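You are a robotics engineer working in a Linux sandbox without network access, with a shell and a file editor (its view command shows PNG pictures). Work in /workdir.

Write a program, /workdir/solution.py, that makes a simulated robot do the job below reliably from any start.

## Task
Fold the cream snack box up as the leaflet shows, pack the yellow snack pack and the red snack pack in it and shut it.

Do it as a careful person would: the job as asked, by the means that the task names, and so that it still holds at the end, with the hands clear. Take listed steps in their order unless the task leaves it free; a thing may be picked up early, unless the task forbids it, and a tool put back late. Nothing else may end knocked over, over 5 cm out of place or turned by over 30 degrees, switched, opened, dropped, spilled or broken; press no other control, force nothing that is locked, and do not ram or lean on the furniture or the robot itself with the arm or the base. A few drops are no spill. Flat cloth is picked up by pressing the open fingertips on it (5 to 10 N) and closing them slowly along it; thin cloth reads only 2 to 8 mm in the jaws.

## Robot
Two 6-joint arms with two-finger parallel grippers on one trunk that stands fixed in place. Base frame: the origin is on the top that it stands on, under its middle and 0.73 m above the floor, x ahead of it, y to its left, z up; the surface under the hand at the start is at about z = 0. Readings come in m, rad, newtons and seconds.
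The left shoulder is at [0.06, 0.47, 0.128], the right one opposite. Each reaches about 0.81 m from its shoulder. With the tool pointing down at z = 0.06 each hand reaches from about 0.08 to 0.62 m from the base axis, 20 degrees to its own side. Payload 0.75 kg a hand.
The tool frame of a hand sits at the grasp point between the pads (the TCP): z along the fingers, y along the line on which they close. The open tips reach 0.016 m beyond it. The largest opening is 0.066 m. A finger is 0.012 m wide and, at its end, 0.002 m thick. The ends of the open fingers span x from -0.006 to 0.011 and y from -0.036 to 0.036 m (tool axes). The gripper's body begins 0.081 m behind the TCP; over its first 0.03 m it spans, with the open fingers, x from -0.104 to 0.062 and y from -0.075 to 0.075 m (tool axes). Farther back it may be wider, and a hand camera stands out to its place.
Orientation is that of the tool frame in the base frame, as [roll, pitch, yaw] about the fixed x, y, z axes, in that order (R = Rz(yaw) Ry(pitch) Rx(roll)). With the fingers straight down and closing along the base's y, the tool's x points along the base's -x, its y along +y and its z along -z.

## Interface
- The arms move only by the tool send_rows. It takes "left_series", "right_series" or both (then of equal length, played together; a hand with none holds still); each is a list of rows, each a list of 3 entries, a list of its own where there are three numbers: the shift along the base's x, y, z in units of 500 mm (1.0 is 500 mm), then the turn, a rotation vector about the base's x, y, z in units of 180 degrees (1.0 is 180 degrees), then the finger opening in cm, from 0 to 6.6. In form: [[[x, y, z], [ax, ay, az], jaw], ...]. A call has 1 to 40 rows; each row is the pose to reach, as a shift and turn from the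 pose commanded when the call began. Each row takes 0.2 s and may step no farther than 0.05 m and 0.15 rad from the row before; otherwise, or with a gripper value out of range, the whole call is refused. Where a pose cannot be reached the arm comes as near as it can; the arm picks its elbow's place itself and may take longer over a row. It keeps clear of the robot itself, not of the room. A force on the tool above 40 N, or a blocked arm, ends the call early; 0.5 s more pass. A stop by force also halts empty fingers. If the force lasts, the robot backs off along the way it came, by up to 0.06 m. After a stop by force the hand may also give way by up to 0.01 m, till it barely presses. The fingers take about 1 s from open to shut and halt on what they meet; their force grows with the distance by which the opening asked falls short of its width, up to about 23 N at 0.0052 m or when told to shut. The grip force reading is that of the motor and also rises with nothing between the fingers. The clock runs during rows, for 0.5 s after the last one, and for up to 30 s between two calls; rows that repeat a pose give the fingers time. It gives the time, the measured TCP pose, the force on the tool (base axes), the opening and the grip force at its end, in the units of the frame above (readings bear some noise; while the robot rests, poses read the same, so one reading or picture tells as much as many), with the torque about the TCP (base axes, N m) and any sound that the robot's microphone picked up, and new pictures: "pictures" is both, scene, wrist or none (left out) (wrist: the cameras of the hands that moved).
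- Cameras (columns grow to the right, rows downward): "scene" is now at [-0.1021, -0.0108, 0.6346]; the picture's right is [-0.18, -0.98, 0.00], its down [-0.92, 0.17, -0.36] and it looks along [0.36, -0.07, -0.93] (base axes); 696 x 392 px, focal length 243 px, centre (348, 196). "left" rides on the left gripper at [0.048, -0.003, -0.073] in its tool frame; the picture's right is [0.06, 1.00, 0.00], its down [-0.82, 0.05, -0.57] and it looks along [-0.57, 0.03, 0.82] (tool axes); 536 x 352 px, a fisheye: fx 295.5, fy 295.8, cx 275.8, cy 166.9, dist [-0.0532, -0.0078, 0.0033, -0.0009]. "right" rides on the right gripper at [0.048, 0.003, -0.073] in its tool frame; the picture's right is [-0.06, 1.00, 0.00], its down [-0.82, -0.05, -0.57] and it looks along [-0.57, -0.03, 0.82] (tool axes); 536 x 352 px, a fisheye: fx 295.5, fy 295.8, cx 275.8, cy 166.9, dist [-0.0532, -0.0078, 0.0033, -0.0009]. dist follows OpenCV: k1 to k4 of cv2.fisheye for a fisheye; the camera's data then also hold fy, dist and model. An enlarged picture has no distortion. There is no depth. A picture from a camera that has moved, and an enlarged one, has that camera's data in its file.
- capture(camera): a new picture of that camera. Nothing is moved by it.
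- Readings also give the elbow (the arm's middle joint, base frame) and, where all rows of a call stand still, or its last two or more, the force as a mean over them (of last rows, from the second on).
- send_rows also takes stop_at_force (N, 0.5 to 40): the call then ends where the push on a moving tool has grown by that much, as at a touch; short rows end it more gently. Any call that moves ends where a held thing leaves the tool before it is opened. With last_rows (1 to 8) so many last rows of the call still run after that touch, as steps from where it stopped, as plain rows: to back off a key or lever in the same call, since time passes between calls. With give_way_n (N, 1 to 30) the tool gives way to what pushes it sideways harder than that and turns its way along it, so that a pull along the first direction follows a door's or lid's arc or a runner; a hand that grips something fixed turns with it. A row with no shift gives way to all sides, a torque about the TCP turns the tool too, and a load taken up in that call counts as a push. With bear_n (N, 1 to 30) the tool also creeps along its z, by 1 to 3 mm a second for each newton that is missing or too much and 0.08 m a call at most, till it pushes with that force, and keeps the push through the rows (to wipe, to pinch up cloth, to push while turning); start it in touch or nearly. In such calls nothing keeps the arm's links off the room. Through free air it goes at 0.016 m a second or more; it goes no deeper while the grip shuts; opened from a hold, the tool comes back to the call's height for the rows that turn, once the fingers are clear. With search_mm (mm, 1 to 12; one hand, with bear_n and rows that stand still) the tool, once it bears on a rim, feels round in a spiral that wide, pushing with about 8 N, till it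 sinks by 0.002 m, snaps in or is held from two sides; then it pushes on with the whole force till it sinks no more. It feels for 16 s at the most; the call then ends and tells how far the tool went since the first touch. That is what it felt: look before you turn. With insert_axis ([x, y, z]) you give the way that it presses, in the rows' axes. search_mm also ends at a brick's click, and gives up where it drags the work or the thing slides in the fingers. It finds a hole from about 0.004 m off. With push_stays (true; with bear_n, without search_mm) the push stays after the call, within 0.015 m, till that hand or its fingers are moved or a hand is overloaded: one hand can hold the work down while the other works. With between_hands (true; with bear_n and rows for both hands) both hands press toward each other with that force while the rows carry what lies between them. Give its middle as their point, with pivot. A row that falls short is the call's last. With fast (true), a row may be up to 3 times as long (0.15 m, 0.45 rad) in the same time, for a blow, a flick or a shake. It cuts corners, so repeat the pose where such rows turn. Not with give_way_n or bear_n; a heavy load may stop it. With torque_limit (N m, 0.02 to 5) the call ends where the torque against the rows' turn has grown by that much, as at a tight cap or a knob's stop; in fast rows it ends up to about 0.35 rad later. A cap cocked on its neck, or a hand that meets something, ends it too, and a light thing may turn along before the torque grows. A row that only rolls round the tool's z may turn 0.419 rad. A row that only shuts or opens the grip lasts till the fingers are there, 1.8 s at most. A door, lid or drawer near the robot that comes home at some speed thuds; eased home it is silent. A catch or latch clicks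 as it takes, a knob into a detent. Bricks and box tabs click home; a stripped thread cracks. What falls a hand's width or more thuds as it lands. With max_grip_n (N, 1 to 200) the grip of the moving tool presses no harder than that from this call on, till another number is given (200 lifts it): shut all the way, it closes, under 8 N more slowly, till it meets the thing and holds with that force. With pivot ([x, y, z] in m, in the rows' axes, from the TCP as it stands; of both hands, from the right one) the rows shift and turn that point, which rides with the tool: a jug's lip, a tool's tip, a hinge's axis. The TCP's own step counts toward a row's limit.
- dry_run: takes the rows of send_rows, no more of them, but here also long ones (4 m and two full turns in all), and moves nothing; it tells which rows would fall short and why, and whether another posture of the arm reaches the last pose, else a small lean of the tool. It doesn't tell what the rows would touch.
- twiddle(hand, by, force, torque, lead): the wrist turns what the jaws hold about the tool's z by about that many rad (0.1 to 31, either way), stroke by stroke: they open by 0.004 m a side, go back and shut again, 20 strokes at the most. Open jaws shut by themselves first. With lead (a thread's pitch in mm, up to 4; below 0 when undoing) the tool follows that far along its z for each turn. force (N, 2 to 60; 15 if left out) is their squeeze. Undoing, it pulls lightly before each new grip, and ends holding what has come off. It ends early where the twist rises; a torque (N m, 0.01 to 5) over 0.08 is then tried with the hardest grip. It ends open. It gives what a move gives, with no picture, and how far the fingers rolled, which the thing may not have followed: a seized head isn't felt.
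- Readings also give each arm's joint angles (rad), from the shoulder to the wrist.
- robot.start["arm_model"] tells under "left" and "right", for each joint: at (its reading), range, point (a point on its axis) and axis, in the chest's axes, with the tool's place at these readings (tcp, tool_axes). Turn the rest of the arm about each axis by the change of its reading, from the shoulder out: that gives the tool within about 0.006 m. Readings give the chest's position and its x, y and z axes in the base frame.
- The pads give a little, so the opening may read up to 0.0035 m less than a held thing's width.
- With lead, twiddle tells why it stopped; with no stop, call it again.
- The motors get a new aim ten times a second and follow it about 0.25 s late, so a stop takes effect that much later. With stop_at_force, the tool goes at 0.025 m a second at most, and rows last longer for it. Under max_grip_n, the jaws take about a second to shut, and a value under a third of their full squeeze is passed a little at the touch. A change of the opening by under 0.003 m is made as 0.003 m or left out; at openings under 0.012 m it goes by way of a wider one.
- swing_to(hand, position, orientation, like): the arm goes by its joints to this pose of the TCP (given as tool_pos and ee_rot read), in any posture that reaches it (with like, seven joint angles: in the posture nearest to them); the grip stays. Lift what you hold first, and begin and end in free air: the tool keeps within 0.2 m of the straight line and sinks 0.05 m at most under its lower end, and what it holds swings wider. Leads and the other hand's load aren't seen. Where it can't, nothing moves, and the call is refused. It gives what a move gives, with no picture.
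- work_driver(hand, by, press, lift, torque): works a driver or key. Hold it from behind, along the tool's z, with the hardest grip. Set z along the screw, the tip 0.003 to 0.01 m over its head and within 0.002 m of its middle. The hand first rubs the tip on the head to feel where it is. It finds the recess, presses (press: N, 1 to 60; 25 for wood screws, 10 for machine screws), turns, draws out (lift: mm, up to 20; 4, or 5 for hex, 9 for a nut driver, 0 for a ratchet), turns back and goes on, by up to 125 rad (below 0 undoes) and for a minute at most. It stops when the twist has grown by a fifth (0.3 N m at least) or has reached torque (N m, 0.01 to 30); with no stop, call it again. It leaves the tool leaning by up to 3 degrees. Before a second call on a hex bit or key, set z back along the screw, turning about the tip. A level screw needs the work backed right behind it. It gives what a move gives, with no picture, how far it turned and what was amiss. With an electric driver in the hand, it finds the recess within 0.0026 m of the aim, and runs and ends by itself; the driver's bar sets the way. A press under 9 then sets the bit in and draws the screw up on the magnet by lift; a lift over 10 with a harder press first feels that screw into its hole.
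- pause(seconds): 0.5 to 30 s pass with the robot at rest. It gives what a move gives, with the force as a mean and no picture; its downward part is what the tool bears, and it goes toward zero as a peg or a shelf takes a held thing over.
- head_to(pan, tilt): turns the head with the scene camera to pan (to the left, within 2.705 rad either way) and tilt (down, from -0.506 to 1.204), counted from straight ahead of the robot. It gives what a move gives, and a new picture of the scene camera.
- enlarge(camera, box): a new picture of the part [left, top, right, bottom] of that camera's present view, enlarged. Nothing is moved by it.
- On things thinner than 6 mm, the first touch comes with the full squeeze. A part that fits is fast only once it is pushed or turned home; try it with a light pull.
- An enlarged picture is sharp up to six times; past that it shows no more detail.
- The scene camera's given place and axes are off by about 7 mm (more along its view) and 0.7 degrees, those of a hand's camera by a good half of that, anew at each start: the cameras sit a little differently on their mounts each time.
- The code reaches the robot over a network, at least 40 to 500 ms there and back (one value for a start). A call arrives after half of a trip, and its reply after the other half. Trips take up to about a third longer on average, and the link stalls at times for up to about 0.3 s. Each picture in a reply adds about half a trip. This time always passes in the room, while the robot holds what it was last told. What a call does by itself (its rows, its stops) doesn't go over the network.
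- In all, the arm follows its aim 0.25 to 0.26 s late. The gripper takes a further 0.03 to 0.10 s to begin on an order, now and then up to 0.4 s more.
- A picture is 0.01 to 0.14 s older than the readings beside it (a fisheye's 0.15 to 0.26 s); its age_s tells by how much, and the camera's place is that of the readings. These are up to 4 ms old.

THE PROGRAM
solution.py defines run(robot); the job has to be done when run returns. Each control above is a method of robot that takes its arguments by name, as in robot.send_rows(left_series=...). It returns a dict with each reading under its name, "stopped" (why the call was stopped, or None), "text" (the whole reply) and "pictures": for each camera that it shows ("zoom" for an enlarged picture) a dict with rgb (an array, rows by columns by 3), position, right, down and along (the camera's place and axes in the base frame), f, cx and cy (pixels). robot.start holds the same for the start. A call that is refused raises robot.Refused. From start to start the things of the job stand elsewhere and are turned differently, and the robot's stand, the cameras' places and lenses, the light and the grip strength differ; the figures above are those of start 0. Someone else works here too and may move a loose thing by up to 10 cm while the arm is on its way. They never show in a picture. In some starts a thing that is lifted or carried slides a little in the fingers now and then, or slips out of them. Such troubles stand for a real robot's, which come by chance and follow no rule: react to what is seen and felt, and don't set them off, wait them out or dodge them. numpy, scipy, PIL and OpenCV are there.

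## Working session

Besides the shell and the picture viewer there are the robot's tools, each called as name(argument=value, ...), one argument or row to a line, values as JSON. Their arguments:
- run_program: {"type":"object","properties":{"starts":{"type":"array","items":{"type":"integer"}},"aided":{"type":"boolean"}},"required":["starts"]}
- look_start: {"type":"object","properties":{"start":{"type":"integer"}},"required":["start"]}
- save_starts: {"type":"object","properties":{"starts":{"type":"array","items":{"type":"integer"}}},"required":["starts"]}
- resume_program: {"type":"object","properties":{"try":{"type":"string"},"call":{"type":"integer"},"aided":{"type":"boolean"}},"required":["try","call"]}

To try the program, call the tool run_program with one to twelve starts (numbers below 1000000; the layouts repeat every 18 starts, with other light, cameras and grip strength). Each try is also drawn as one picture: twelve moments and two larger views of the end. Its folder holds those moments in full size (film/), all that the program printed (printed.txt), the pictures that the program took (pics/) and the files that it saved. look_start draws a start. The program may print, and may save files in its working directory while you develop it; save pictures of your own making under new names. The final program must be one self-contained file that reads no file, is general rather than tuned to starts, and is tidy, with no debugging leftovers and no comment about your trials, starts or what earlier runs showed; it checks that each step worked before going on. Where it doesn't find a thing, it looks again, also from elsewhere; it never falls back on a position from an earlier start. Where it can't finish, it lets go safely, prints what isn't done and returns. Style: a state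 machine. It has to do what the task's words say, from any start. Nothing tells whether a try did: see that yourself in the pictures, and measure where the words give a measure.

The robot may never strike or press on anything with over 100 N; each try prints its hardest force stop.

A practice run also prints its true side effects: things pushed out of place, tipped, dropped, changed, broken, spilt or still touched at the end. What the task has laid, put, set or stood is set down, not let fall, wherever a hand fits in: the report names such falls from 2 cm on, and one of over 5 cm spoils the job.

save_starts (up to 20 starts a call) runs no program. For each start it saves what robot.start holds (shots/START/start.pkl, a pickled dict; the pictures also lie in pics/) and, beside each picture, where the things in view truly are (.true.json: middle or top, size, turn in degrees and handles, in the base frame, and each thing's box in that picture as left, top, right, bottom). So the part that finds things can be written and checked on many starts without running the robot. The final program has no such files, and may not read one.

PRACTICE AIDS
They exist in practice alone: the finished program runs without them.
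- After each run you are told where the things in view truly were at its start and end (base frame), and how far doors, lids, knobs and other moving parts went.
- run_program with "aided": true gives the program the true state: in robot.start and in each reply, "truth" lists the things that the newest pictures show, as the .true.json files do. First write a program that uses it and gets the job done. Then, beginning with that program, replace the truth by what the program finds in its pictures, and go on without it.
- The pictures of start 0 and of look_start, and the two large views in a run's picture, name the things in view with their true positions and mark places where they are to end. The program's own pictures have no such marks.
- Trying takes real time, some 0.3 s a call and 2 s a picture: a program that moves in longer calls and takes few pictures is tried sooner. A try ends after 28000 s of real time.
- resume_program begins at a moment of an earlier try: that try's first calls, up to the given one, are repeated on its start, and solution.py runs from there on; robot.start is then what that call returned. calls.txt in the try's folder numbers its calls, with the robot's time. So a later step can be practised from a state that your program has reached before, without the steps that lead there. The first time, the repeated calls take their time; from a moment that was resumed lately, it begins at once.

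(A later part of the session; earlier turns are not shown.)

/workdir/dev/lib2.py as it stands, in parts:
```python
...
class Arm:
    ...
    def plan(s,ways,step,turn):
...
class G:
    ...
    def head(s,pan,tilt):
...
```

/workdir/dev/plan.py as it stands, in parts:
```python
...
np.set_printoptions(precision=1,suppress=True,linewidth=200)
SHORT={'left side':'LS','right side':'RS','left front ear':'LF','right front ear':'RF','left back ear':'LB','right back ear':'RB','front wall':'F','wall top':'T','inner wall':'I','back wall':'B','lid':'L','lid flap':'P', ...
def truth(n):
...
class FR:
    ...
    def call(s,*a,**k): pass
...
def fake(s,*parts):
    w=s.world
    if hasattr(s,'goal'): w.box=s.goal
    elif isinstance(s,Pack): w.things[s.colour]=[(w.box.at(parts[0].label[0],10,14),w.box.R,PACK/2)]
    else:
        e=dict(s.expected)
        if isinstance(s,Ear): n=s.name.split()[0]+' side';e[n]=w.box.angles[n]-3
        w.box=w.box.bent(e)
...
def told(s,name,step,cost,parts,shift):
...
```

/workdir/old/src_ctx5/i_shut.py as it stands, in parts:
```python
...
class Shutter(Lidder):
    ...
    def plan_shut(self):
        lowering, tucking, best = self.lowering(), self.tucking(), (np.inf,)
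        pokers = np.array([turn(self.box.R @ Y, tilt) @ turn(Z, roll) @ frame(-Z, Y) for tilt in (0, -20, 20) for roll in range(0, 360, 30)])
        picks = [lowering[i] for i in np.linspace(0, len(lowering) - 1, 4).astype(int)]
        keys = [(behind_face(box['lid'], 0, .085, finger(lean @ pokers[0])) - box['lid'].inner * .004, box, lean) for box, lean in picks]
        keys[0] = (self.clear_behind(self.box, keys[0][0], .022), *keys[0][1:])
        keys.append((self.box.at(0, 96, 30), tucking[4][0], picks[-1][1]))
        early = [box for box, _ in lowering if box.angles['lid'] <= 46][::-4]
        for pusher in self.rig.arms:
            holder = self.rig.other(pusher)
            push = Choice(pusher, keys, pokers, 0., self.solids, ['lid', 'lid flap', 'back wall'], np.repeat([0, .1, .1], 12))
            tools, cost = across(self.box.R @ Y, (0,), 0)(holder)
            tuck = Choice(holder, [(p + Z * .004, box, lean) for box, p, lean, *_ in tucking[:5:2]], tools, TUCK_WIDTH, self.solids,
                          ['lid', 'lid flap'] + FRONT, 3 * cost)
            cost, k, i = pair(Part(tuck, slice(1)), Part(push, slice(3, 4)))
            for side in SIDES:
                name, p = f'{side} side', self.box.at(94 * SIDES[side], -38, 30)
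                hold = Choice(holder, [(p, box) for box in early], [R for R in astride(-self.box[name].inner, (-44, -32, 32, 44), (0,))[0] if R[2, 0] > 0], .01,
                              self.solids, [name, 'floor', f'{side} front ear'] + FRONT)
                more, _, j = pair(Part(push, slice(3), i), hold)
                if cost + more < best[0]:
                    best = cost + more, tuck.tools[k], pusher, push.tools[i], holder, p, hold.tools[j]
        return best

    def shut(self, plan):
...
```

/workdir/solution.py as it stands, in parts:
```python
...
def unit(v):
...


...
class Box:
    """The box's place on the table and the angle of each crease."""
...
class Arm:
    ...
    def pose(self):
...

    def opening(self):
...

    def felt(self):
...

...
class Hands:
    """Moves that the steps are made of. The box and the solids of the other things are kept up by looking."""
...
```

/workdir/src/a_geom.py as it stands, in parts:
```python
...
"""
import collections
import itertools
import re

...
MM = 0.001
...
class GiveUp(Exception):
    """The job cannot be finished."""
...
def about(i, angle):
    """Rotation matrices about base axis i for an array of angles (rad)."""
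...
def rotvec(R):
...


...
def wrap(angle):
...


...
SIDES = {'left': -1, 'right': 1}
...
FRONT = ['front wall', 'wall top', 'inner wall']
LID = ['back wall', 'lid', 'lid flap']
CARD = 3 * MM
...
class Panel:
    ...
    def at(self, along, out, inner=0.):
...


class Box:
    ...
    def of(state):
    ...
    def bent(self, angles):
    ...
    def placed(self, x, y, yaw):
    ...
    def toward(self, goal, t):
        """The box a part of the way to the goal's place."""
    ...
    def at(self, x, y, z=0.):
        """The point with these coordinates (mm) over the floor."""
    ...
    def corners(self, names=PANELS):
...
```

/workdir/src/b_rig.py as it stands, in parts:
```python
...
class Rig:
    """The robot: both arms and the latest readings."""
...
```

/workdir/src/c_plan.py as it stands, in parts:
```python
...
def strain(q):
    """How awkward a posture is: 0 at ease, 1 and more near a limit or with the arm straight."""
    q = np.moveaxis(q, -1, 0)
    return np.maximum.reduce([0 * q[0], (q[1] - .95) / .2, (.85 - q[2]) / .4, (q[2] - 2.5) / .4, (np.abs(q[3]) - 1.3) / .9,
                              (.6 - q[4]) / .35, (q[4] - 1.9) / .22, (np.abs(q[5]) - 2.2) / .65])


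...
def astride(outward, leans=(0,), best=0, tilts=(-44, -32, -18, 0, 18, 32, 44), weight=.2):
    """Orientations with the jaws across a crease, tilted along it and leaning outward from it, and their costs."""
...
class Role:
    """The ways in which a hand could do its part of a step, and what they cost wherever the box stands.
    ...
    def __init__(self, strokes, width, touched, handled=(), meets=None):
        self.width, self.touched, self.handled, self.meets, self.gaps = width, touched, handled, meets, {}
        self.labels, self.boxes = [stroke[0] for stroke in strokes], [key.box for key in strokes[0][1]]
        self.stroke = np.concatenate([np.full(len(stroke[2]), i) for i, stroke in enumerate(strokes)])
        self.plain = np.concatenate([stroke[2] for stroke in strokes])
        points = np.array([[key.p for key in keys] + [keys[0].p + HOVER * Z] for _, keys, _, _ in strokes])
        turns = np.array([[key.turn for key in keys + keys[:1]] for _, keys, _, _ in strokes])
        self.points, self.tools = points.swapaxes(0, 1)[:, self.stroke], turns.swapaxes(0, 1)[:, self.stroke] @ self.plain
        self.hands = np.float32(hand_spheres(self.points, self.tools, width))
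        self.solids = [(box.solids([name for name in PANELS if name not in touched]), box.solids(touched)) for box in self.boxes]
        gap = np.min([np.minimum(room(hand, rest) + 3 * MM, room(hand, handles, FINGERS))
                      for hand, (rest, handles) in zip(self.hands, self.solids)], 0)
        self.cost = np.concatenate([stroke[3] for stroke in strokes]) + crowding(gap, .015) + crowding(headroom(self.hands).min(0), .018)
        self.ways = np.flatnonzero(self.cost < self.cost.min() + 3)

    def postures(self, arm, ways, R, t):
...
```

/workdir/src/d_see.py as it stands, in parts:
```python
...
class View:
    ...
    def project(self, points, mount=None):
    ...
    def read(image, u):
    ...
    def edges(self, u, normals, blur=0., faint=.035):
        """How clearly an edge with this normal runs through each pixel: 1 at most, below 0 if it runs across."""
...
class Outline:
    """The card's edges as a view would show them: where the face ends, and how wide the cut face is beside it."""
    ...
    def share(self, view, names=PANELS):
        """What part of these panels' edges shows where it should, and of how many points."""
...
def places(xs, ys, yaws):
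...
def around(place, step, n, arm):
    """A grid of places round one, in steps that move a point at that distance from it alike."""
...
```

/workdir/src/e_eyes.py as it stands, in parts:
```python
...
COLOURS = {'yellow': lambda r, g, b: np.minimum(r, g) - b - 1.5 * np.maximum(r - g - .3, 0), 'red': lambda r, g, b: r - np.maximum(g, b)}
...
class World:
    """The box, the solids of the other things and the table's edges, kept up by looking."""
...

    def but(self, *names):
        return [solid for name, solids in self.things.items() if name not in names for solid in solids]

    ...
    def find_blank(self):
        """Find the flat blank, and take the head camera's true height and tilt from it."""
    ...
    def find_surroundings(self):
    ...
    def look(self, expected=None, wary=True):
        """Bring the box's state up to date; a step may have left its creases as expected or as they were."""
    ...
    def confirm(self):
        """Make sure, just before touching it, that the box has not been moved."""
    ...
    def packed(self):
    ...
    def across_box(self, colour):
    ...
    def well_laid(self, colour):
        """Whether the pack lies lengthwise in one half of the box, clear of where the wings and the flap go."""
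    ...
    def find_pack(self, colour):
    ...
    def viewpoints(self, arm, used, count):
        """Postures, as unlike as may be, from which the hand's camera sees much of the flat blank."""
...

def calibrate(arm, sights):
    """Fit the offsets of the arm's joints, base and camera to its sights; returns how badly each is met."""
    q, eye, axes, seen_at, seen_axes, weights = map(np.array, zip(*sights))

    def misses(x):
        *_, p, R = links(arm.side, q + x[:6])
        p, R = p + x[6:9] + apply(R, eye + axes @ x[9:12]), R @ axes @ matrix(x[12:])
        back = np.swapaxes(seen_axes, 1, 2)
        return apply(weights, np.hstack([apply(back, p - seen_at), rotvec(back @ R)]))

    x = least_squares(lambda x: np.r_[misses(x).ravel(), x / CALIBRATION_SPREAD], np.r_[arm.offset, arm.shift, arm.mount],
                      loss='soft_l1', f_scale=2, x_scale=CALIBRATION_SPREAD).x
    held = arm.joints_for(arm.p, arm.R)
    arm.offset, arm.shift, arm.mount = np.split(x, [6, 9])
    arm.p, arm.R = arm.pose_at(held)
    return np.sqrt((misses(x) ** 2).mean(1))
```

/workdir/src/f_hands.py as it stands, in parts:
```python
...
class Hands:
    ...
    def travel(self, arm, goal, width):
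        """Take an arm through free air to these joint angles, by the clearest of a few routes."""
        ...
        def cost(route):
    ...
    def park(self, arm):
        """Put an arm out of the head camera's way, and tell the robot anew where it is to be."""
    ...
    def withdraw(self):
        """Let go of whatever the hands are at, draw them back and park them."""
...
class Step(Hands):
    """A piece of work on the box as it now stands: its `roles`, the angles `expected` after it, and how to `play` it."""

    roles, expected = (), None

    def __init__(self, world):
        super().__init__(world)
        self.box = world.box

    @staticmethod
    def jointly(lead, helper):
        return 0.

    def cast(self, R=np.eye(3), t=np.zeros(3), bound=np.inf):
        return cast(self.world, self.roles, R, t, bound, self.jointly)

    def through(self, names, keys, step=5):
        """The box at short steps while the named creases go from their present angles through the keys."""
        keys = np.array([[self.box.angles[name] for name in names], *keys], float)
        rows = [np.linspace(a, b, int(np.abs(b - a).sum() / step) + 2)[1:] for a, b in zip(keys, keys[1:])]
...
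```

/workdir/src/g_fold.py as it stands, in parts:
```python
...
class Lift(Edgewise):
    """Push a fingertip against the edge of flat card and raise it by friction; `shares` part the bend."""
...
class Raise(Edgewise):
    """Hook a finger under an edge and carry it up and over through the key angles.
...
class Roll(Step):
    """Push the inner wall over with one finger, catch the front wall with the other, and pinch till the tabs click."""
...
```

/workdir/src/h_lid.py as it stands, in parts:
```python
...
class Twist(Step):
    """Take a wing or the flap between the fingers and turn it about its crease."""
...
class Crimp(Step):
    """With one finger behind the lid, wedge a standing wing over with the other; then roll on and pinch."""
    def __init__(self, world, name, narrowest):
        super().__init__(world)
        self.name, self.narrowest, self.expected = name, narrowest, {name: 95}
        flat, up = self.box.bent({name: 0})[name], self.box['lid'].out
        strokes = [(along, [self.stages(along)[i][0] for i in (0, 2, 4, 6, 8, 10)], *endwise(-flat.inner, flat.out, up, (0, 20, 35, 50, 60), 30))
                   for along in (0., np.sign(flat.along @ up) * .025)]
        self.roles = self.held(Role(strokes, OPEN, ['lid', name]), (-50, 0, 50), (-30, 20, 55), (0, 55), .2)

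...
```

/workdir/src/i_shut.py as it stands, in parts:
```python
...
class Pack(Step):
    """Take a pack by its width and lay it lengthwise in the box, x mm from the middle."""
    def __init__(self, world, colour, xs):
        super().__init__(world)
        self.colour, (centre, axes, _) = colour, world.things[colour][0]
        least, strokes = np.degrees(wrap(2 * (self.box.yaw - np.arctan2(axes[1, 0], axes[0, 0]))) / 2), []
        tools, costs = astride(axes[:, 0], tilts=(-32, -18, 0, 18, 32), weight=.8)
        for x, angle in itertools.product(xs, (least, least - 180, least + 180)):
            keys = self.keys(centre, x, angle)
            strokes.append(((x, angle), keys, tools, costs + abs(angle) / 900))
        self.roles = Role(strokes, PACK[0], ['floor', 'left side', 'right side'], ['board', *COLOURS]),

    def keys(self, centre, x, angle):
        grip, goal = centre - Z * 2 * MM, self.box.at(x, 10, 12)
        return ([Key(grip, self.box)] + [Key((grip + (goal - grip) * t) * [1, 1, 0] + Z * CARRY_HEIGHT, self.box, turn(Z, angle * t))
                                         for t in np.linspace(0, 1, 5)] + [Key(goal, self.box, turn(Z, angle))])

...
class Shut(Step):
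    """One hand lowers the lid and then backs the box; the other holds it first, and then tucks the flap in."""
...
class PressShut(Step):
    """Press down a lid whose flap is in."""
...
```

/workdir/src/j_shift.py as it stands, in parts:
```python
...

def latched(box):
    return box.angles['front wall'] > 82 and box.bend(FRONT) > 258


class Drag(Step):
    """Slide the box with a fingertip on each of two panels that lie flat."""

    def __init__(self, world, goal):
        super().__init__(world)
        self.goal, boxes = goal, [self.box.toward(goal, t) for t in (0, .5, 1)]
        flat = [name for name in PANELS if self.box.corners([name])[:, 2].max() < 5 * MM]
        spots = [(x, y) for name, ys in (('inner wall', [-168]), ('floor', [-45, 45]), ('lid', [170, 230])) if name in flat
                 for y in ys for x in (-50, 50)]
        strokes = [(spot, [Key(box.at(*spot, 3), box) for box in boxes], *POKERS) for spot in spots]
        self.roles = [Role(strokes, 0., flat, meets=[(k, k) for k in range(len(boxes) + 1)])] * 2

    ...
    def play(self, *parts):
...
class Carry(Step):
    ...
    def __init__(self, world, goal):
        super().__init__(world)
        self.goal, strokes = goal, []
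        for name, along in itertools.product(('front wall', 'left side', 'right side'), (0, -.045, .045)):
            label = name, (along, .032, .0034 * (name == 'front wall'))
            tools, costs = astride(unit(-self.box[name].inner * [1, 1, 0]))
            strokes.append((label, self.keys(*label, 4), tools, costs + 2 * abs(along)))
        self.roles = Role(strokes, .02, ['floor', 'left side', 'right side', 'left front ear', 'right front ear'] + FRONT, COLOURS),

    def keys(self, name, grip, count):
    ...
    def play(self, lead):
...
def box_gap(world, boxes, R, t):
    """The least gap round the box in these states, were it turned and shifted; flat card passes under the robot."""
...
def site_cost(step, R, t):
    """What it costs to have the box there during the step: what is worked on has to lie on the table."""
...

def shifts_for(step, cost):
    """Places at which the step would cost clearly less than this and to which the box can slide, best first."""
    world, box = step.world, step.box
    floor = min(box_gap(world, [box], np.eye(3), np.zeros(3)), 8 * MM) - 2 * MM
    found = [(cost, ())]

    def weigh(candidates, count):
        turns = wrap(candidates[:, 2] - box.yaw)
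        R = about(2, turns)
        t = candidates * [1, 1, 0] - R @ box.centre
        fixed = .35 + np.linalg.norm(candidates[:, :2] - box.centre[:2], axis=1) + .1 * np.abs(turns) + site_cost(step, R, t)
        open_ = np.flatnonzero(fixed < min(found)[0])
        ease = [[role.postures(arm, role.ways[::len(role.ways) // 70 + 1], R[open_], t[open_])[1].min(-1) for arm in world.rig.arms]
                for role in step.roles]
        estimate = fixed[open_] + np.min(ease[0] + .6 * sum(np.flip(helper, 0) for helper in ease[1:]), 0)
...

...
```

```bash
cd /workdir && python - <<'E'
s=open('src/a_geom.py').read()
s=s.replace("import collections\n","import collections\nimport copy\n")
open('src/a_geom.py','w').write(s)
s=open('src/c_plan.py').read()
s=s.replace("""        self.ways = np.flatnonzero(self.cost < self.cost.min() + 3)
""","""        self.cost -= self.cost.min()
        self.ways = np.flatnonzero(self.cost < 3)
""")
open('src/c_plan.py','w').write(s)
s=open('src/h_lid.py').read()
s=s.replace("OPEN, ['lid', name])","OPEN, LID + [name])")
open('src/h_lid.py','w').write(s)
s=open('src/f_hands.py').read()
s=s.replace("""    roles, expected = (), None
""","""    roles, expected = (), {}
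""").replace("""        return cast(self.world, self.roles, R, t, bound, self.jointly)
""","""        \"\"\"The cost of the step and the hands' parts in it, were the box turned and shifted like this.\"\"\"
        return cast(self.world, self.roles, R, t, bound, self.jointly)
""")
open('src/f_hands.py','w').write(s)
s=open('src/e_eyes.py').read()
s=s.replace("""    def but(self, *names):""","""    def imagined(self, box):
        world = copy.copy(self)
        world.box = box
        return world

    def but(self, *names):""")
open('src/e_eyes.py','w').write(s)
s=open('src/i_shut.py').read()
s=s.replace("self.colour, (centre, axes, _) = colour, world.things[colour][0]","self.colour, self.xs, (centre, axes, _) = colour, xs, world.things[colour][0]")
s=s.replace("""    def keys(self, centre, x, angle):""","""    def cast(self, R=np.eye(3), t=np.zeros(3), bound=np.inf):
        \"\"\"The pack stays where it is while the box is shifted.\"\"\"
        world = self.world.imagined(self.box.placed(*(R @ self.box.centre + t)[:2], self.box.yaw + rotvec(R)[2]))
        return cast(world, Pack(world, self.colour, self.xs).roles, bound=bound)

    def keys(self, centre, x, angle):""")
open('src/i_shut.py','w').write(s)
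s=open('src/j_shift.py').read()
a=s.index("def shifts_for")
s=s[:a]+'''def shifts_for(step, cost, later):
    """Places to which the box can slide and at which the step would cost clearly less, with their totals, best first.

    A place counts for more where the later steps can be done as well.
    """
    world, box, found = step.world, step.box, []
    floor = min(box_gap(world, [box], np.eye(3), np.zeros(3)), 8 * MM) - 2 * MM

    def weigh(candidates, best):
        turns = wrap(candidates[:, 2] - box.yaw)
        R = about(2, turns)
        t = candidates * [1, 1, 0] - R @ box.centre
        fixed = .35 + np.linalg.norm(candidates[:, :2] - box.centre[:2], axis=1) + .1 * np.abs(turns) + site_cost(step, R, t)
        good = []
        for i in np.argsort(fixed):
            bound, goal = min(best + .6, cost) - fixed[i], box.placed(*candidates[i])
            more, parts = step.cast(R[i], t[i], bound) if bound > 0 else (0, None)
            if parts and box_gap(world, [box.toward(goal, part) for part in np.linspace(.1, 1, 8)], np.eye(3), np.zeros(3)) > floor:
                best = min(best, fixed[i] + more)
                good.append((fixed[i] + more, i))
        for total, i in sorted(good)[:120]:
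            for k, other in enumerate(later):
                room_left = EASY - site_cost(other, R[i], t[i])
                total -= .85 ** k * (room_left - other.cast(R[i], t[i], room_left)[0] if room_left > 0 else 0)
            found.append((total, tuple(candidates[i])))
        return best

    least = weigh(places(np.arange(.07, .3, .025), np.arange(-.3, .31, .025), box.yaw + np.radians(np.arange(-105, 106, 15))), cost)
    if found:
        weigh(around(np.array(min(found)[1]), .01, 1, .1), least)
    return [(total, box.placed(*place)) for total, place in sorted(found)]
'''
s=s.replace("def latched(box):","EASY, HARD, HOPELESS = .9, 2.5, 12  # costs of a step\n\n\ndef latched(box):")
open('src/j_shift.py','w').write(s)
E
cat > src/k_job.py <<'E'


# ---------------------------------------------------------------- which steps are due
# Each function gives, by name, the steps that the box as it stands calls for; `tries` counts those that were made.

def lies_flat(world, tries, name):
    """Whether an edge is too low to get a finger under; after each lift, that is tried all the same."""
    panel = world.box[name]
    return panel.at(0, panel.high[1], -CARD / 2)[2] < 4 * MM and tries[Lift, name] <= tries[Raise, name]


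def sides_due(world, tries):
    steps = {}
    for side in SIDES:
        name = f'{side} side'
        if lies_flat(world, tries, name):
            steps[name] = Lift(world, {name: 1}, 30, 26)
        elif world.box.angles[name] < 82 - 4 * tries[Raise, name]:
            expected = {name: 88, f'{side} front ear': -20, f'{side} back ear': -20}
            steps[name] = Raise(world, [name], [(149,)], ((135, 148), (8, 10)), 10, expected, jam=20)
    return steps


def ears_due(world, tries):
    """The ears, back ones first; then the sides once more, which have given way a little."""
    angles = world.box.angles
    for end in 'back', 'front':
        steps = {name: Ear(world, name, min(157 + 5 * tries[Ear, name], 165))
                 for name in (f'left {end} ear', f'right {end} ear') if angles[name] < 86 - 3 * tries[Ear, name]}
        if steps:
            return steps
    return {f'{name} again': Raise(world, [name], [(94 + 5 * n,)], ((0, 100), (4, 4)), .5, {name: 88})
            for name in ('left side', 'right side') for n in [tries[Raise, f'{name} again']] if angles[name] < 86 - 2 * n}


def front_due(world, tries):
    if latched(world.box):
        return {}
    if lies_flat(world, tries, 'inner wall'):
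        step = Lift(world, dict(zip(FRONT, (0, .45, .55))), 22, 24, 3 * MM)
    elif world.box.angles['front wall'] < 30:
        step = Raise(world, FRONT, [(20, 10, 14), (60, 10, 14), (92, 12, 14)], ((0, 100), (4, 4.5)), 3, dict(zip(FRONT, (49, 3, 6))), 3 * MM)
    else:
        step = Roll(world)
    return {'inner wall': step}


def back_due(world, tries):
    if world.box.angles['back wall'] > 33 and world.box.bend(LID[:2]) > 52:
        return {}
    manner = dict(short=4 * MM, step=2, edgewise=9) if world.box.corners(['lid flap'])[:, 2].max() < 8 * MM else dict(short=2 * MM, step=3, edgewise=4)
    return {'lid flap': Raise(world, LID, [(15, 17, 1), (50, 22, 1), (92, 24, 1), (92, 45, 1)], ((0, 100), (1.5, 2)), 3,
                              dict(zip(LID, (42, 21, 0))), **manner)}


def wings_due(world, tries):
    return {name: Twist(world, name, 125) if world.box.angles[name] < 52 else Crimp(world, name, .007 if tries[Crimp, name] else .018)
            for name in ('left lid wing', 'right lid wing') if world.box.angles[name] < 87}


def flap_due(world, tries):
    name = 'lid flap'
    return {name: Twist(world, name, min(128 + 6 * tries[Twist, name], 140))} if world.box.angles[name] < 55 else {}


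def packs_due(world, _):
    for colour, other in itertools.permutations(COLOURS):
        if colour in world.things and not world.well_laid(colour):
            return {colour: Pack(world, colour, (-36 * np.sign(world.across_box(other)),) if other in world.packed() else (-36, 36))}
    return {}


def lid_due(world, _):
    bend = world.box.bend(LID[:2])
    return {} if bend > 177 else {'lid': PressShut(world) if bend > 165 else Shut(world)}


# ---------------------------------------------------------------- the state machine

SIGHTS = 10
State = collections.namedtuple('State', 'aim due limit following')
STATES = {
    'survey': State('finding the box and the snack packs', None, 4, 'calibrate'),
    'calibrate': State('finding where the hands truly are', None, 12, 'sides'),
    'sides': State('raising the sides', sides_due, 20, 'ears'),
    'ears': State('folding the ears in', ears_due, 28, 'front'),
    'front': State('rolling the front wall in', front_due, 20, 'back'),
    'back': State('raising the back wall', back_due, 12, 'wings'),
    'wings': State('folding the wings in', wings_due, 20, 'flap'),
    'flap': State('folding the flap in', flap_due, 10, 'pack'),
    'pack': State('packing the snack packs', packs_due, 16, 'shut'),
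    'shut': State('shutting the lid', lid_due, 14, 'check'),
    'check': State('seeing that the lid stays shut', None, 6, 'done'),
}


class Job(Hands):
    """Each pass through a state does the one step that is due, sees what came of it and names the next state."""

    def __init__(self, world):
        super().__init__(world)
        self.state, self.pending, self.shifts = 'survey', {}, 0
        self.visits, self.tries = collections.Counter(), collections.Counter()
        self.sights, self.visited = {arm.side: [] for arm in self.rig.arms}, {arm.side: [] for arm in self.rig.arms}

    def run(self):
        handlers, troubled = {'survey': self.survey, 'calibrate': self.calibrate, 'pack': self.pack, 'check': self.check}, False
        while self.state != 'done':
            self.visits[self.state] += 1
            if self.visits[self.state] > STATES[self.state].limit:
                raise GiveUp('it went wrong too often')
            try:
                if troubled:
                    self.recover()
                troubled, self.state = False, handlers.get(self.state, self.work)()
            except Retry as trouble:
                print(f'While {STATES[self.state].aim}: {trouble}')
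                troubled = True

    def ahead(self):
        """The present state and those that follow it."""
        return list(STATES.values())[list(STATES).index(self.state):]

    def recover(self):
        self.withdraw()
        if self.state != 'survey':
            self.world.look(self.pending)

    def survey(self):
        for arm in self.rig.arms:
            self.park(arm)
        self.world.find_blank()
        self.world.find_surroundings()
        return 'calibrate'

    def calibrate(self):
        for arm in self.rig.arms:
            sights, visited = self.sights[arm.side], self.visited[arm.side]
            if len(sights) < SIGHTS:
                for q in self.world.viewpoints(arm, visited, SIGHTS - len(sights)):
                    visited.append(q)
                    self.travel(arm, q - arm.offset, 0.)
                    sight = self.world.sight(arm)
                    self.world.confirm()
                    if sight:
                        sights.append(sight)
                        misses = calibrate(arm, sights)
                        if len(sights) > 4 and misses.max() > 4:
                            del sights[np.argmax(misses)]
                            calibrate(arm, sights)
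                self.park(arm)
                return 'calibrate'
        self.world.look()
        return 'sides'

    def work(self):
        """Do the easiest of the steps that are due, or first shift the box to where it is easier."""
        steps = STATES[self.state].due(self.world, self.tries)
        if not steps:
            return STATES[self.state].following
        plans = {name: (cost + site_cost(step, np.eye(3), np.zeros(3)), parts)
                 for name, step in steps.items() for cost, parts in [step.cast(bound=HOPELESS)]}
        name = min(plans, key=lambda name: plans[name][0])
        step, (cost, parts) = steps[name], plans[name]
        shift = self.plan_shift(step, cost) if cost > (EASY, HARD, HARD, np.inf)[self.shifts] else None
        self.told(name, step, cost, parts, shift)
        if shift:
            (step, parts), self.shifts = shift, self.shifts + 1
        elif cost >= HOPELESS:
            raise GiveUp('the hands cannot get at the box')
        else:
            self.tries[type(step), name], self.shifts = self.tries[type(step), name] + 1, 0
        self.pending = step.expected
        step.play(*parts)
        self.world.look(step.expected)
        return self.state

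    def pack(self):
        for colour in COLOURS:
            self.world.find_pack(colour)
        state = self.work()
        if state != 'pack':
            self.world.things = {name: solids for name, solids in self.world.things.items() if name not in COLOURS}
        return state

    def check(self):
        self.rig.call('pause', seconds=10)
        self.world.look(Shut.expected)
        return 'shut' if lid_due(self.world, self.tries) else 'done'

    def outlook(self, step, count=6):
        """The steps that would follow this one if all went as expected."""
        world, steps = self.world.imagined(self.world.box.bent(step.expected)), []
        for state in self.ahead()[:-1]:
            while len(steps) < count and (due := state.due(world, self.tries)):
                steps.append(next(iter(due.values())))
                world = world.imagined(world.box.bent(steps[-1].expected))
                if not steps[-1].expected:
                    break
        return steps

    def plan_shift(self, step, cost):
        """The move that takes the box to the best place for this step, and the hands' parts in it; or None."""
        best = np.inf, None
        for total, goal in shifts_for(step, cost, self.outlook(step))[:40]:
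            if total < best[0]:
                move = (Carry if latched(self.world.box) else Drag)(self.world, goal)
                effort, parts = move.cast(bound=min(cost / 2 + .3, HARD, best[0] - total))
                best = (total + effort, (move, parts)) if parts else best
        return best[1]


def run(robot):
    job = Job(World(Rig(robot)))
    try:
        job.run()
        print('The box is folded, packed and shut.')
    except GiveUp as reason:
        try:
            job.withdraw()
        except Retry as trouble:
            print(f'The hands could not be drawn back: {trouble}')
        print(f'Stopped, as {reason}. Not done:', '; '.join(state.aim for state in job.ahead()))
E
export OMP_NUM_THREADS=1 OPENBLAS_NUM_THREADS=1; (timeout 550 python dev/plan.py 6 0 1 2 3 4 5 7 8 > /tmp/m1 2>&1 &  timeout 550 python dev/plan.py 9 10 11 12 13 14 15 16 17 > /tmp/m2 2>&1; wait); cat /tmp/m1 /tmp/m2
```

```text
6 135,-140,-180: LiLSr0.0 RaLSl0.1 [79.2>145,-189,-210] LiRSr0.1 RaRSr0.1 EaRBr0.1 EaLBr0.2 EaRFl0.1 EaLFl0.7 RaLS2r0.1 RaRS2r0.1 LiIl0.0 RaIl0.1 [3.2>229,-89,-185] RoIl0.2 RaPr0.4 TwRWr0.0 [3.4>80,-164,-260] CrRWl0.1 TwLWr0.3 CrLWr0.5 TwPr0.5 [8.7>159,-99,-236] Payl0.0 [1.4>229,-24,-182] Payl1.6 Parl0.0 ShLr0.1 47s
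0 124,-226,-169: LiLSl0.1 RaLSr0.2 [15.8>155,-174,-208] LiRSr0.1 RaRSr0.1 EaRBr0.1 EaLBr0.1 EaRFl0.1 EaLFl0.5 RaLS2r0.1 RaRS2r0.1 LiIl0.0 RaIl0.2 [1.4>205,-74,-208] RoIl0.3 RaPr0.6 TwLWr0.3 TwRWr0.3 [2.0>130,-114,-118] CrRWr0.2 [12.0>159,-114,-79] CrLWl0.2 [11.2>145,-99,-34] TwPl0.3 Payl0.0 [9.4>169,-74,-48] Payl0.0 Parl0.0 ShLl0.2 39s
1 104,-173,162: LiLSr0.1 RaLSr0.1 [59.1>205,-114,167] LiRSr0.1 RaRSr0.1 EaRBr0.1 EaLBr0.1 EaRFl0.1 EaLFl0.1 RaRS2r0.1 RaLS2r0.1 LiIl0.0 RaIl0.1 RoIl0.3 [1.6>194,-64,152] RaPr0.5 TwLWr0.1 TwRWr0.5 [1.9>145,-114,242] CrRWr0.1 [12.0>169,25,297] CrLWl0.1 TwPl0.4 Payl0.0 Parl0.1 [3.9>229,15,357] ShLl0.2 45s
2 85,-192,161: LiLSr0.1 RaLSr0.1 [54.3>155,-174,151] LiRSr0.1 RaRSr0.1 EaRBr0.1 EaLBr0.1 EaRFl0.1 EaLFl0.7 RaLS2r0.1 RaRS2r0.1 LiIl0.0 RaIl0.3 [1.4>205,-99,136] RoIl0.3 [10.9>229,-64,166] RaPr1.4 TwRWr0.0 [2.0>70,-164,97] CrRWl0.1 TwLWr0.2 CrLWr0.5 TwPr0.6 [8.7>194,-99,118] Payl0.0 [8.7>209,-64,178] Payr0.0 Parl0.0 ShLr0.3 44s
3 98,-185,149: LiLSr0.1 RaLSr0.1 [29.2>169,-199,178] LiRSr0.1 RaRSr0.2 EaLBr0.1 EaRBr0.2 EaLFl0.2 [4.5>110,-149,133] EaRFl0.1 RaLS2r0.1 RaRS2r0.1 LiIl0.0 RaIl0.1 RoIl0.2 [404.6>169,-114,194] RaPr0.3 [1.6>169,-64,158] TwLWr0.2 TwRWr0.3 [2.0>80,-164,98] CrRWl0.1 CrLWr0.5 TwPr0.5 [6.4>159,-99,122] Payl0.0 [1.9>194,10,176] [4.5>145,-99,131] Payr0.0 Parl0.2 ShLr0.1 70s
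4 31,-185,145: [26.6>120,-224,169] LiLSr0.2 RaLSr0.2 LiRSr0.2 RaRSr0.2 EaRBr0.2 EaLBr0.2 EaLFl0.2 [3.7>95,-149,130] EaRFl0.1 RaLS2r0.1 RaRS2r0.2 LiIl0.0 RaIl0.1 RoIl0.3 [669.8>184,-114,180] RaPr0.5 TwRWr0.4 [6.2>70,-164,96] CrRWl0.1 TwLWr0.2 CrLWr0.5 TwPr0.6 [10.5>169,-99,126] Payl0.1 [1.7>169,-74,135] Payr0.0 Parl0.1 ShLr0.1 53s
5 124,232,-20: LiRSr0.1 RaRSl0.2 [15.7>180,215,9] LiLSl0.1 RaLSl0.2 EaRBl0.1 EaLBl0.2 EaLFr0.2 EaRFr0.4 RaLS2r0.1 RaRS2l0.2 LiIr0.0 RaIr0.9 [8.9>194,40,9] RoIr0.2 [1.2>184,60,24] RaPl0.6 TwRWl0.1 TwLWl0.3 [1.9>180,90,-50] CrLWl0.2 [12.0>180,90,-89] CrRWr0.1 [8.9>145,150,-134] TwPr0.3 Payr0.1 [8.7>180,90,-50] Payl0.0 Parr0.1 ShLl0.2 61s
7 131,-195,-175: LiLSr0.1 RaLSr0.1 LiRSr0.6 RaRSr0.6 EaLBr0.3 EaRBr0.4 EaLFl0.3 [4.0>194,-189,-195] EaRFl0.1 RaRS2l0.1 RaLS2r0.1 LiIl0.0 RaIl0.2 [4.3>209,-99,-180] RoIl0.3 RaPr0.1 TwRWr0.1 [7.9>130,-99,-120] CrRWr0.2 [12.0>169,0,-81] TwLWl0.1 CrLWl0.1 [12.4>205,-39,-156] TwPr0.3 Payl0.0 Parl0.0 [8.1>194,-34,-216] ShLr0.1 43s
8 218,135,9: LiRSl0.1 LiLSl0.1 RaRSl0.1 RaLSl0.1 EaLBl0.1 EaRBl0.1 EaLFr0.1 EaRFr0.1 RaLS2r0.0 RaRS2l0.0 LiIr0.0 RaIr0.1 RoIr0.2 [1.0>205,85,-5] RaPl0.2 TwLWl0.1 [1.8>159,10,-86] TwRWr0.0 CrRWr0.1 CrLWl0.1 [9.0>219,50,-56] TwPl0.3 Payr0.0 Parr0.1 ShLl0.2 23s
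9 115,-201,-167: LiLSl0.1 RaLSl0.1 [1.7>155,-174,-206] LiRSr0.1 RaRSr0.1 EaRBr0.1 EaLBr0.1 EaRFl0.1 [1.3>120,-149,-212] EaLFl0.2 RaLS2r0.1 RaRS2r0.1 LiIl0.0 RaIl0.1 RoIl0.3 [140.4>194,-59,-182] RaPr0.3 TwRWr0.0 [2.5>85,-159,-262] TwLWr0.2 CrRWl0.3 CrLWr0.4 TwPr0.5 [3.2>194,-89,-242] Payl0.0 [2.5>169,-49,-212] Payl0.0 Parl0.1 ShLr0.2 46s
10 60,-191,-177: LiLSr0.1 RaLSl0.1 [15.0>155,-189,-207] LiRSr0.1 RaRSr0.1 EaRBr0.1 EaLBr0.2 EaRFl0.1 [1.4>130,-139,-207] EaLFl0.1 RaLS2r0.1 RaRS2r0.1 LiIl0.0 RaIl0.1 RoIl0.3 [64.8>194,-64,-207] RaPr0.5 TwLWr0.1 TwRWr0.4 [1.9>60,-164,-261] CrRWl0.1 CrLWr0.6 TwPr0.6 [4.5>184,-84,-236] Payl0.0 [0.9>219,25,-182] [4.5>180,-84,-233] Parl0.5 ShLr0.1 69s
11 90,-181,164: LiLSr0.1 RaLSr0.1 [60.6>184,-174,158] LiRSr0.1 RaRSr0.1 EaLBr0.1 EaRBr0.1 EaRFl0.1 EaLFl0.4 RaRS2l0.1 RaLS2r0.1 LiIl0.0 RaIl0.2 RoIl0.3 [14.8>229,-114,173] RaPr0.3 TwRWr0.2 [4.8>80,-164,98] CrRWl0.1 TwLWr0.2 CrLWr0.5 TwPr0.5 [8.7>234,-74,113] Payl0.0 [8.7>229,-74,178] Payr0.1 Parl0.1 ShLr0.3 51s
12 108,-270,169: LiLSr0.3 LiRSr0.7 [4.5>110,-234,169] RaLSr0.2 RaRSr0.5 EaRBr0.2 EaLBr0.3 EaLFl0.2 [4.4>85,-174,133] EaRFl0.1 RaLS2r0.1 RaRS2r0.1 LiIl0.0 RaIl0.1 [2.1>120,-124,133] RoIl0.2 [345.2>180,-39,172] RaPr1.5 TwRWr0.0 [2.0>80,-164,97] CrRWl0.1 TwLWr0.2 CrLWr0.4 TwPr0.5 [10.9>169,-114,112] Payl0.2 [1.3>169,-49,178] Payr0.0 Parl0.1 ShLr0.7 55s
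13 95,-253,-168: LiLSl0.8 RaLSl0.8 [20.8>120,-224,-188] LiRSr0.2 RaRSr0.2 EaRBr0.2 EaLBr0.3 EaLFl0.5 [3.4>130,-259,-188] EaRFl0.4 RaRS2r0.3 RaLS2r0.4 LiIl0.0 RaIl8.8 RoIl8.9 [31.0>180,-14,-194] RaPr3.0 TwRWr0.7 [2.2>80,-189,-263] CrRWl0.1 TwLWr0.5 [1.2>80,-164,-263] CrLWr0.4 TwPr0.6 Payr0.5 [8.9>145,-109,-239] [4.6>219,50,-209] Payr0.0 Parl0.7 ShLr0.2 49s
14 188,69,-7: [3.7>120,200,-7] LiRSl0.1 LiLSl0.1 RaRSl0.1 RaLSl0.2 EaRBl0.1 EaLBl0.2 EaRFr0.1 [3.2>205,110,-106] EaLFl0.1 RaLS2l0.0 RaRS2r0.0 LiIl0.0 RaIl0.2 RoIl0.5 [1750.5>180,85,-1] RaPl0.2 TwLWl0.1 [1.5>219,-24,-91] TwRWr0.0 CrLWl0.0 CrRWr0.1 [8.9>180,100,-142] TwPr0.3 Payr0.0 [2.4>205,0,-181] Payl0.5 Parr0.0 ShLr0.1 78s
15 115,-211,162: LiLSr0.1 RaLSr0.1 [5.4>155,-209,147] LiRSr0.1 RaRSr0.2 EaRBr0.1 EaLBr0.2 EaRFl0.1 [1.0>120,-174,117] EaLFr0.4 RaRS2l0.1 RaLS2r0.1 LiIl0.0 RaIl0.1 RoIl0.4 [717.3>254,-109,176] RaPr0.1 TwRWr0.1 [12.0>85,-159,96] TwLWr0.2 CrLWr0.4 CrRWl0.4 TwPr0.5 Payr0.7 Parr0.2 ShLr0.4 45s
16 82,-209,178: LiLSr0.1 RaLSl0.1 [2.4>159,-209,178] LiRSr0.1 RaRSr0.2 EaLBr0.1 EaRBr0.2 EaLFl0.2 [2.3>105,-149,133] EaRFl0.1 RaLS2r0.1 RaRS2r0.1 LiIl0.0 RaIl0.1 RoIl0.2 [474.9>180,-39,178] RaPr0.6 TwRWr0.1 [2.3>85,-159,97] TwLWr0.2 CrRWl0.3 CrLWr0.4 TwPr0.5 [4.6>169,-99,121] Payl0.0 Parr0.1 ShLr0.1 29s
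17 115,-244,145: [5.6>169,-174,160] LiLSr0.1 LiRSr0.1 RaLSr0.1 RaRSr0.1 EaLBr0.1 EaRBr0.1 EaRFl0.1 EaLFl0.1 RaLS2r0.1 RaRS2r0.1 [5.0>85,-149,109] LiIl0.0 RaIl0.1 RoIl0.2 [1393.2>229,-109,178] RaPr0.1 TwRWr0.1 [11.8>85,-159,97] TwLWr0.2 CrRWl0.2 CrLWr0.4 TwPr0.5 Payr0.1 Parr0.1 ShLr0.4 28s
```

```bash
cd /workdir && python - <<'E'
s=open('src/c_plan.py').read()
s=s.replace("(.85 - q[2]) / .4, (q[2]","(.85 - q[2]) / .4, (.35 - q[2]) / .02, (q[2]")
open('src/c_plan.py','w').write(s)
s=open('src/j_shift.py').read()
s=s.replace("""class Drag(Step):""","""def walls(box):
    return [name for name in ('left side', 'right side') if box.angles[name] > 75] + ['front wall'] * bool(latched(box))


class Drag(Step):""")
s=s.replace("""        for name, along in itertools.product(('front wall', 'left side', 'right side'), (0, -.045, .045)):
            label = name, (along, .032, .0034 * (name == 'front wall'))
            tools, costs = astride(unit(-self.box[name].inner * [1, 1, 0]))
            strokes.append((label, self.keys(*label, 4), tools, costs + 2 * abs(along)))
        self.roles = Role(strokes, .02, ['floor', 'left side', 'right side', 'left front ear', 'right front ear'] + FRONT, COLOURS),
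""","""        for name, along in itertools.product(walls(self.box), (0, -.045, .045)):
            label, lean = (name, (along, .032, .0034 * (name == 'front wall'))), 90 - self.box.angles[name]
            tools, costs = astride(unit(-self.box[name].inner * [1, 1, 0]), (lean,), lean)
            strokes.append((label, self.keys(*label, 5), tools, costs + 2 * abs(along)))
        touched = walls(self.box) + (['left front ear', 'right front ear'] + FRONT) * bool(latched(self.box))
        self.roles = Role(strokes, .02, touched, world.packed()),
""")
open('src/j_shift.py','w').write(s)
s=open('src/k_job.py').read()
s=s.replace("(Carry if latched(self.world.box) else Drag)","(Carry if walls(self.world.box) else Drag)")
open('src/k_job.py','w').write(s)
s=open('dev/plan.py').read()
s=s.replace("""    if hasattr(s,'goal'): w.box=s.goal
""","""    if hasattr(s,'goal'):
        for c in w.packed(): p,R,z=w.things[c][0];Q=s.goal.R@w.box.R.T;w.things[c]=[(s.goal.centre+Q@(p-w.box.centre),Q@R,z)]
        w.box=s.goal
""")
open('dev/plan.py','w').write(s)
E
cat > dev/hook.py <<'E'


# ---- dev hook: logs truth against estimates, keeps snapshots
import time as _t, pickle as _p, base64 as _b
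np.set_printoptions(precision=1,suppress=True,linewidth=200)
LOG=open('log.txt','w');T0=_t.time()
def log(*a): print(*a,file=LOG,flush=True)
SHORT={'left side':'LS','right side':'RS','left front ear':'LF','right front ear':'RF','left back ear':'LB','right back ear':'RB','front wall':'F','wall top':'T','inner wall':'I','back wall':'B','lid':'L','lid flap':'P','left lid wing':'LW','right lid wing':'RW'}
class D: n=0;T={};A={};fresh={};shown={};notes=();snap=None;until=None;gauge=None;job=None;quiet=False;steps=0
def _truth(r):
    for x in r.get('truth',[]):
        D.T[x['name']]=x
        if 'now' in x: D.A[x['name'][16:]]=D.fresh[x['name'][16:]]=x['now']
_call=Rig.call
def _counted(s,name,**k):
    try: r=_call(s,name,**k)
    except Retry: D.n+=1;raise
    D.n+=1
    if name in('capture','enlarge','head_to'): _truth(r)
    if r.get('stopped'): log('!!',D.n,r['stopped'][:110])
    for l in r['text'].split('\n'):
        if 'click' in l or 'out of reach' in l or 'thud' in l: log('TEXT',D.n,l[:110])
    return r
Rig.call=_counted
def _ring(w,names):
    for n in names:
        if n not in D.fresh and D.T:
            p=w.box[n];u=w.head.project(p.at(0,p.high[1]*.3)[None])[0];u=np.clip([u.real,u.imag],[22,14],[674,378])
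            w.rig.call('enlarge',camera='scene',box=[int(v) for v in (*(u-[22,14]),*(u+[22,14]))])
def _state(w):
    b=D.T.get('cream snack box');o=[]
    for k in SHORT:
        e=w.box.angles[k];t=D.fresh.get(k);v=e if t is None else t
        if abs(v-D.shown.get(k,0))>1.5 or (t is not None and abs(e-t)>3.5):
            o.append(SHORT[k]+('%.0f?'%e if t is None else '%.0f'%t+('(%.0f)'%e if abs(e-t)>2 else '')));D.shown[k]=v
    o.append('@%d,%d,%d'%(*w.box.centre[:2]*1e3,np.degrees(wrap(w.box.yaw))))
    if b: o.append('e%d,%d,%.1f'%(*((w.box.centre-b['centre'])[:2]*1e3).round(),np.degrees(wrap(w.box.yaw-np.radians(b['yaw']))))+(' tilt%d'%b['tilt'] if b['tilt']>1 else ''))
    return ' '.join(o)
_look=World.look;_fit=fit_box;FITS=[]
def fit_box(view,guess,loose):
    b=_fit(view,guess,loose);FITS.append((view,guess,loose,b));return b
def _logged(w,expected=None,wary=True):
    D.fresh={};FITS.clear();t=_t.time();before=w.box;spots=dict(w.spots)
    try: _look(w,expected,wary)
    finally:
        t=_t.time()-t;n=D.n;v=FITS[-1][0];_ring(w,[k for k in SHORT if k in(expected or{})])
        log(n,'  look',_state(w),'%.2f'%Outline(v,w.box).share(v)[0],'x%d'%len(FITS) if len(FITS)>2 else '',*['%s moved'%k for k in spots if w.spots[k] is not spots[k]])
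        _p.dump(dict(pic={k:x for k,x in v.picture.items() if k!='rgb'},png=cv2.imencode('.png',v.rgb)[1],p=v.p,R=v.R,free=cv2.imencode('.png',v.free)[1],before=before.state(),expected=expected,est=w.box.state(),T=dict(D.T),fresh=dict(D.fresh),A=dict(D.A),t=t),open('look%04d.pkl'%n,'wb'))
World.look=_logged
def _note(s,tag,a):
    if tag.split()[0] in D.notes or type(s).__name__ in D.notes:
        p=a.pose()[0];R=s.box.R.T;D.fresh={};x=''
        if D.T and getattr(s,'expected',None):
            _ring(s.world,list(s.expected));x=' '.join('%s%.0f'%(SHORT[k],D.fresh[k]) for k in s.expected if k in D.fresh)
        log(D.n,'   ',tag,a.side[0],R@(p-s.box.centre)*1e3,'e',R@(p-a.p)*1e3,'F',R@-a.felt(),'w%.0f'%(a.opening()*1e3),x)
Hands.note=_note
def _told(s,name,step,cost,parts,shift):
    nm=type(step).__name__+' '+SHORT.get(name,name)
    if shift: g=shift[0].goal;nm='%s for %s to %d,%d,%d'%(type(shift[0]).__name__,nm,*g.centre[:2]*1e3,np.degrees(wrap(g.yaw)));parts=shift[1]
    log(D.n,nm,'%.1f'%cost,*['%s%s'%(p.arm.side[0],np.round(step.box.R.T@p.R[:,2]*10).astype(int)[:2]) for p in parts or []])
Job.told=_told
def _snap(j):
    w=j.world
    return dict(n=D.n,state=j.state,shifts=j.shifts,tries={(k[0].__name__,k[1]):v for k,v in j.tries.items()},box=w.box.state(),things=w.things,spots=w.spots,edges=w.edges,mount=w.mount,A=D.A,
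      arms=[{k:v for k,v in vars(a).items() if k!='rig'} for a in j.rig.arms])
_work=Job.work
def _snapped(j):
    _p.dump(_snap(j),open('snap%04d.pkl'%D.n,'wb'));D.steps+=1
    if D.until and D.until(j): log('UNTIL');return 'done'
    return _work(j)
Job.work=_snapped
_sight=World.sight;_cal=calibrate;SI=[]
def _sighted(w,arm):
    r=_sight(w,arm);SI.append((arm.side,r));_p.dump(SI,open('sights.pkl','wb'));return r
World.sight=_sighted
MISS={}
def calibrate(arm,sights):
    m=_cal(arm,sights);MISS[arm.side]=m;return m
_calib=Job.calibrate
def _calibrated(j):
    r=_calib(j)
    if r!='calibrate':
        for a in j.rig.arms: log('  cal',a.side[0],len(j.visited[a.side]),'off',np.degrees(a.offset),'shift',a.shift*1e3,'cam',a.mount[:3]*1e3,'miss',MISS[a.side].mean().round(1),MISS[a.side].max().round(1))
    return r
Job.calibrate=_calibrated
_survey=Job.survey
def _surveyed(j):
    r=_survey(j);w=j.world;o=[]
    for k,n in(('box leaflet','leaflet'),('small board','board'),('red snack pack','red'),('yellow snack pack','yellow')):
        c=w.spots[n]*[1,1,0] if n in w.spots else w.things[n][0][0] if n in w.things else None
        o.append(n[0]+(' none' if c is None else '%d,%d'%(*c[:2]*1e3,)+('e%d'%(np.linalg.norm((c-D.T[k]['centre'])[:2])*1e3) if k in D.T else '')))
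    log(D.n,'survey',_state(w),*o,'edges',[round(e[1],2) for e in w.edges[1:]]);return r
Job.survey=_surveyed
_print=print
def print(*a,**k):
    if 'file' not in k: _print(D.n,'PRINT',*a,file=LOG,flush=True)
    _print(*a,**k)
_init=Job.__init__
def _resumed(j,world):
    _init(j,world);D.job=j;_truth(j.rig.robot.start)
    if D.snap:
        s=_p.loads(_b.b64decode(D.snap));w=world;D.n=s['n'];D.A=s['A'];j.state=s['state'];j.shifts=s['shifts'];j.tries.update({(globals()[k[0]],k[1]):v for k,v in s['tries'].items()})
        w.box=Box.of(s['box']);w.things,w.spots,w.edges,w.mount=s['things'],s['spots'],s['edges'],s['mount'];D.shown=dict(w.box.angles)
        for a,v in zip(j.rig.arms,s['arms']): vars(a).update(v)
        w.look()
Job.__init__=_resumed
_run=run
def run(robot):
    try: _run(robot)
    finally:
        if D.job and D.T and D.job.world.box:
            D.fresh={};_ring(D.job.world,SHORT);log('END',D.job.state,' '.join('%s%.0f'%(SHORT[k],D.A[k]) for k in SHORT if k in D.A))
        log('took %.0fs, %d calls, clock %.0f'%(_t.time()-T0,D.n,D.job.rig.reply['clock']))
E
cat > mk.sh <<'E'
#!/bin/bash
# mk.sh 'python lines' [snapshot file]
cd /workdir; cat src/[a-y]_*.py dev/hook.py > solution.py; echo "$1" >> solution.py
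[ -n "$2" ] && echo "D.snap='$(base64 -w0 $2)'" >> solution.py
python -c "import ast;ast.parse(open('solution.py').read())"
E
export OMP_NUM_THREADS=1 OPENBLAS_NUM_THREADS=1; (timeout 550 python dev/plan.py 13 4 > /tmp/m1 2>&1 &  timeout 550 python dev/plan.py 12 14 > /tmp/m2 2>&1; wait); cat /tmp/m1 /tmp/m2; ./mk.sh "D.until=lambda j:j.state=='ears'"
```

```text
13 95,-253,-168: LiLSl0.8 RaLSl0.8 [20.8>120,-224,-188] LiRSr0.2 RaRSr0.2 EaRBr0.2 EaLBr0.3 EaLFl0.5 [3.4>130,-259,-188] EaRFl0.4 RaRS2r0.3 RaLS2r0.4 LiIl0.0 [12.0>105,-199,-203] RaIl0.2 [12.0>105,-149,-228] RoIl0.2 [503.4>145,-134,-183] RaPr2.4 TwRWr0.6 [5.9>85,-159,-258] TwLWr0.3 CrRWl0.3 CrLWr0.7 TwPr0.4 Payr0.5 [2.9>169,-49,-203] Parl0.0 [2.0>184,90,-183] ShLr0.1 22s
4 31,-185,145: [26.6>120,-224,169] LiLSr0.2 RaLSr0.2 LiRSr0.2 RaRSr0.2 EaRBr0.2 EaLBr0.2 EaLFl0.2 [3.7>95,-149,130] EaRFl0.1 RaLS2r0.1 RaRS2r0.2 LiIl0.0 RaIl0.1 RoIl0.3 [669.8>184,-114,180] RaPr0.5 TwRWr0.4 [6.2>70,-164,96] CrRWl0.1 TwLWr0.2 CrLWr0.5 TwPr0.6 [12.0>169,-99,126] Payl0.1 [1.7>169,-74,135] Parl0.2 ShLr0.1 32s
12 108,-270,169: LiLSr0.3 LiRSr0.7 [4.5>110,-234,169] RaLSr0.2 RaRSr0.5 EaRBr0.2 EaLBr0.3 EaLFl0.2 [4.4>85,-174,133] EaRFl0.1 RaLS2r0.1 RaRS2r0.1 LiIl0.0 RaIl0.1 [2.1>145,-89,148] RoIl0.2 [54.0>194,-9,169] RaPr1.5 TwRWr0.3 [2.0>85,-164,99] CrRWl0.1 TwLWr0.3 CrLWr0.6 TwPr0.5 [12.0>159,-114,120] Payl0.3 [1.7>180,-14,180] Parl0.0 ShLr0.4 28s
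14 188,69,-7: [3.7>120,200,-7] LiRSl0.1 LiLSl0.1 RaRSl0.1 RaLSl0.2 EaRBl0.1 EaLBl0.2 EaRFr0.1 [3.2>205,110,-106] EaLFl0.1 RaLS2l0.0 RaRS2r0.0 LiIl0.0 RaIl0.2 RoIl0.5 [1750.5>180,85,-1] RaPl0.2 TwLWl0.1 [1.5>219,-24,-91] TwRWr0.0 CrLWl0.0 CrRWr0.1 [12.0>180,100,-142] TwPr0.3 Payr0.0 [2.4>205,0,-181] Parr0.0 ShLr0.1 48s
```

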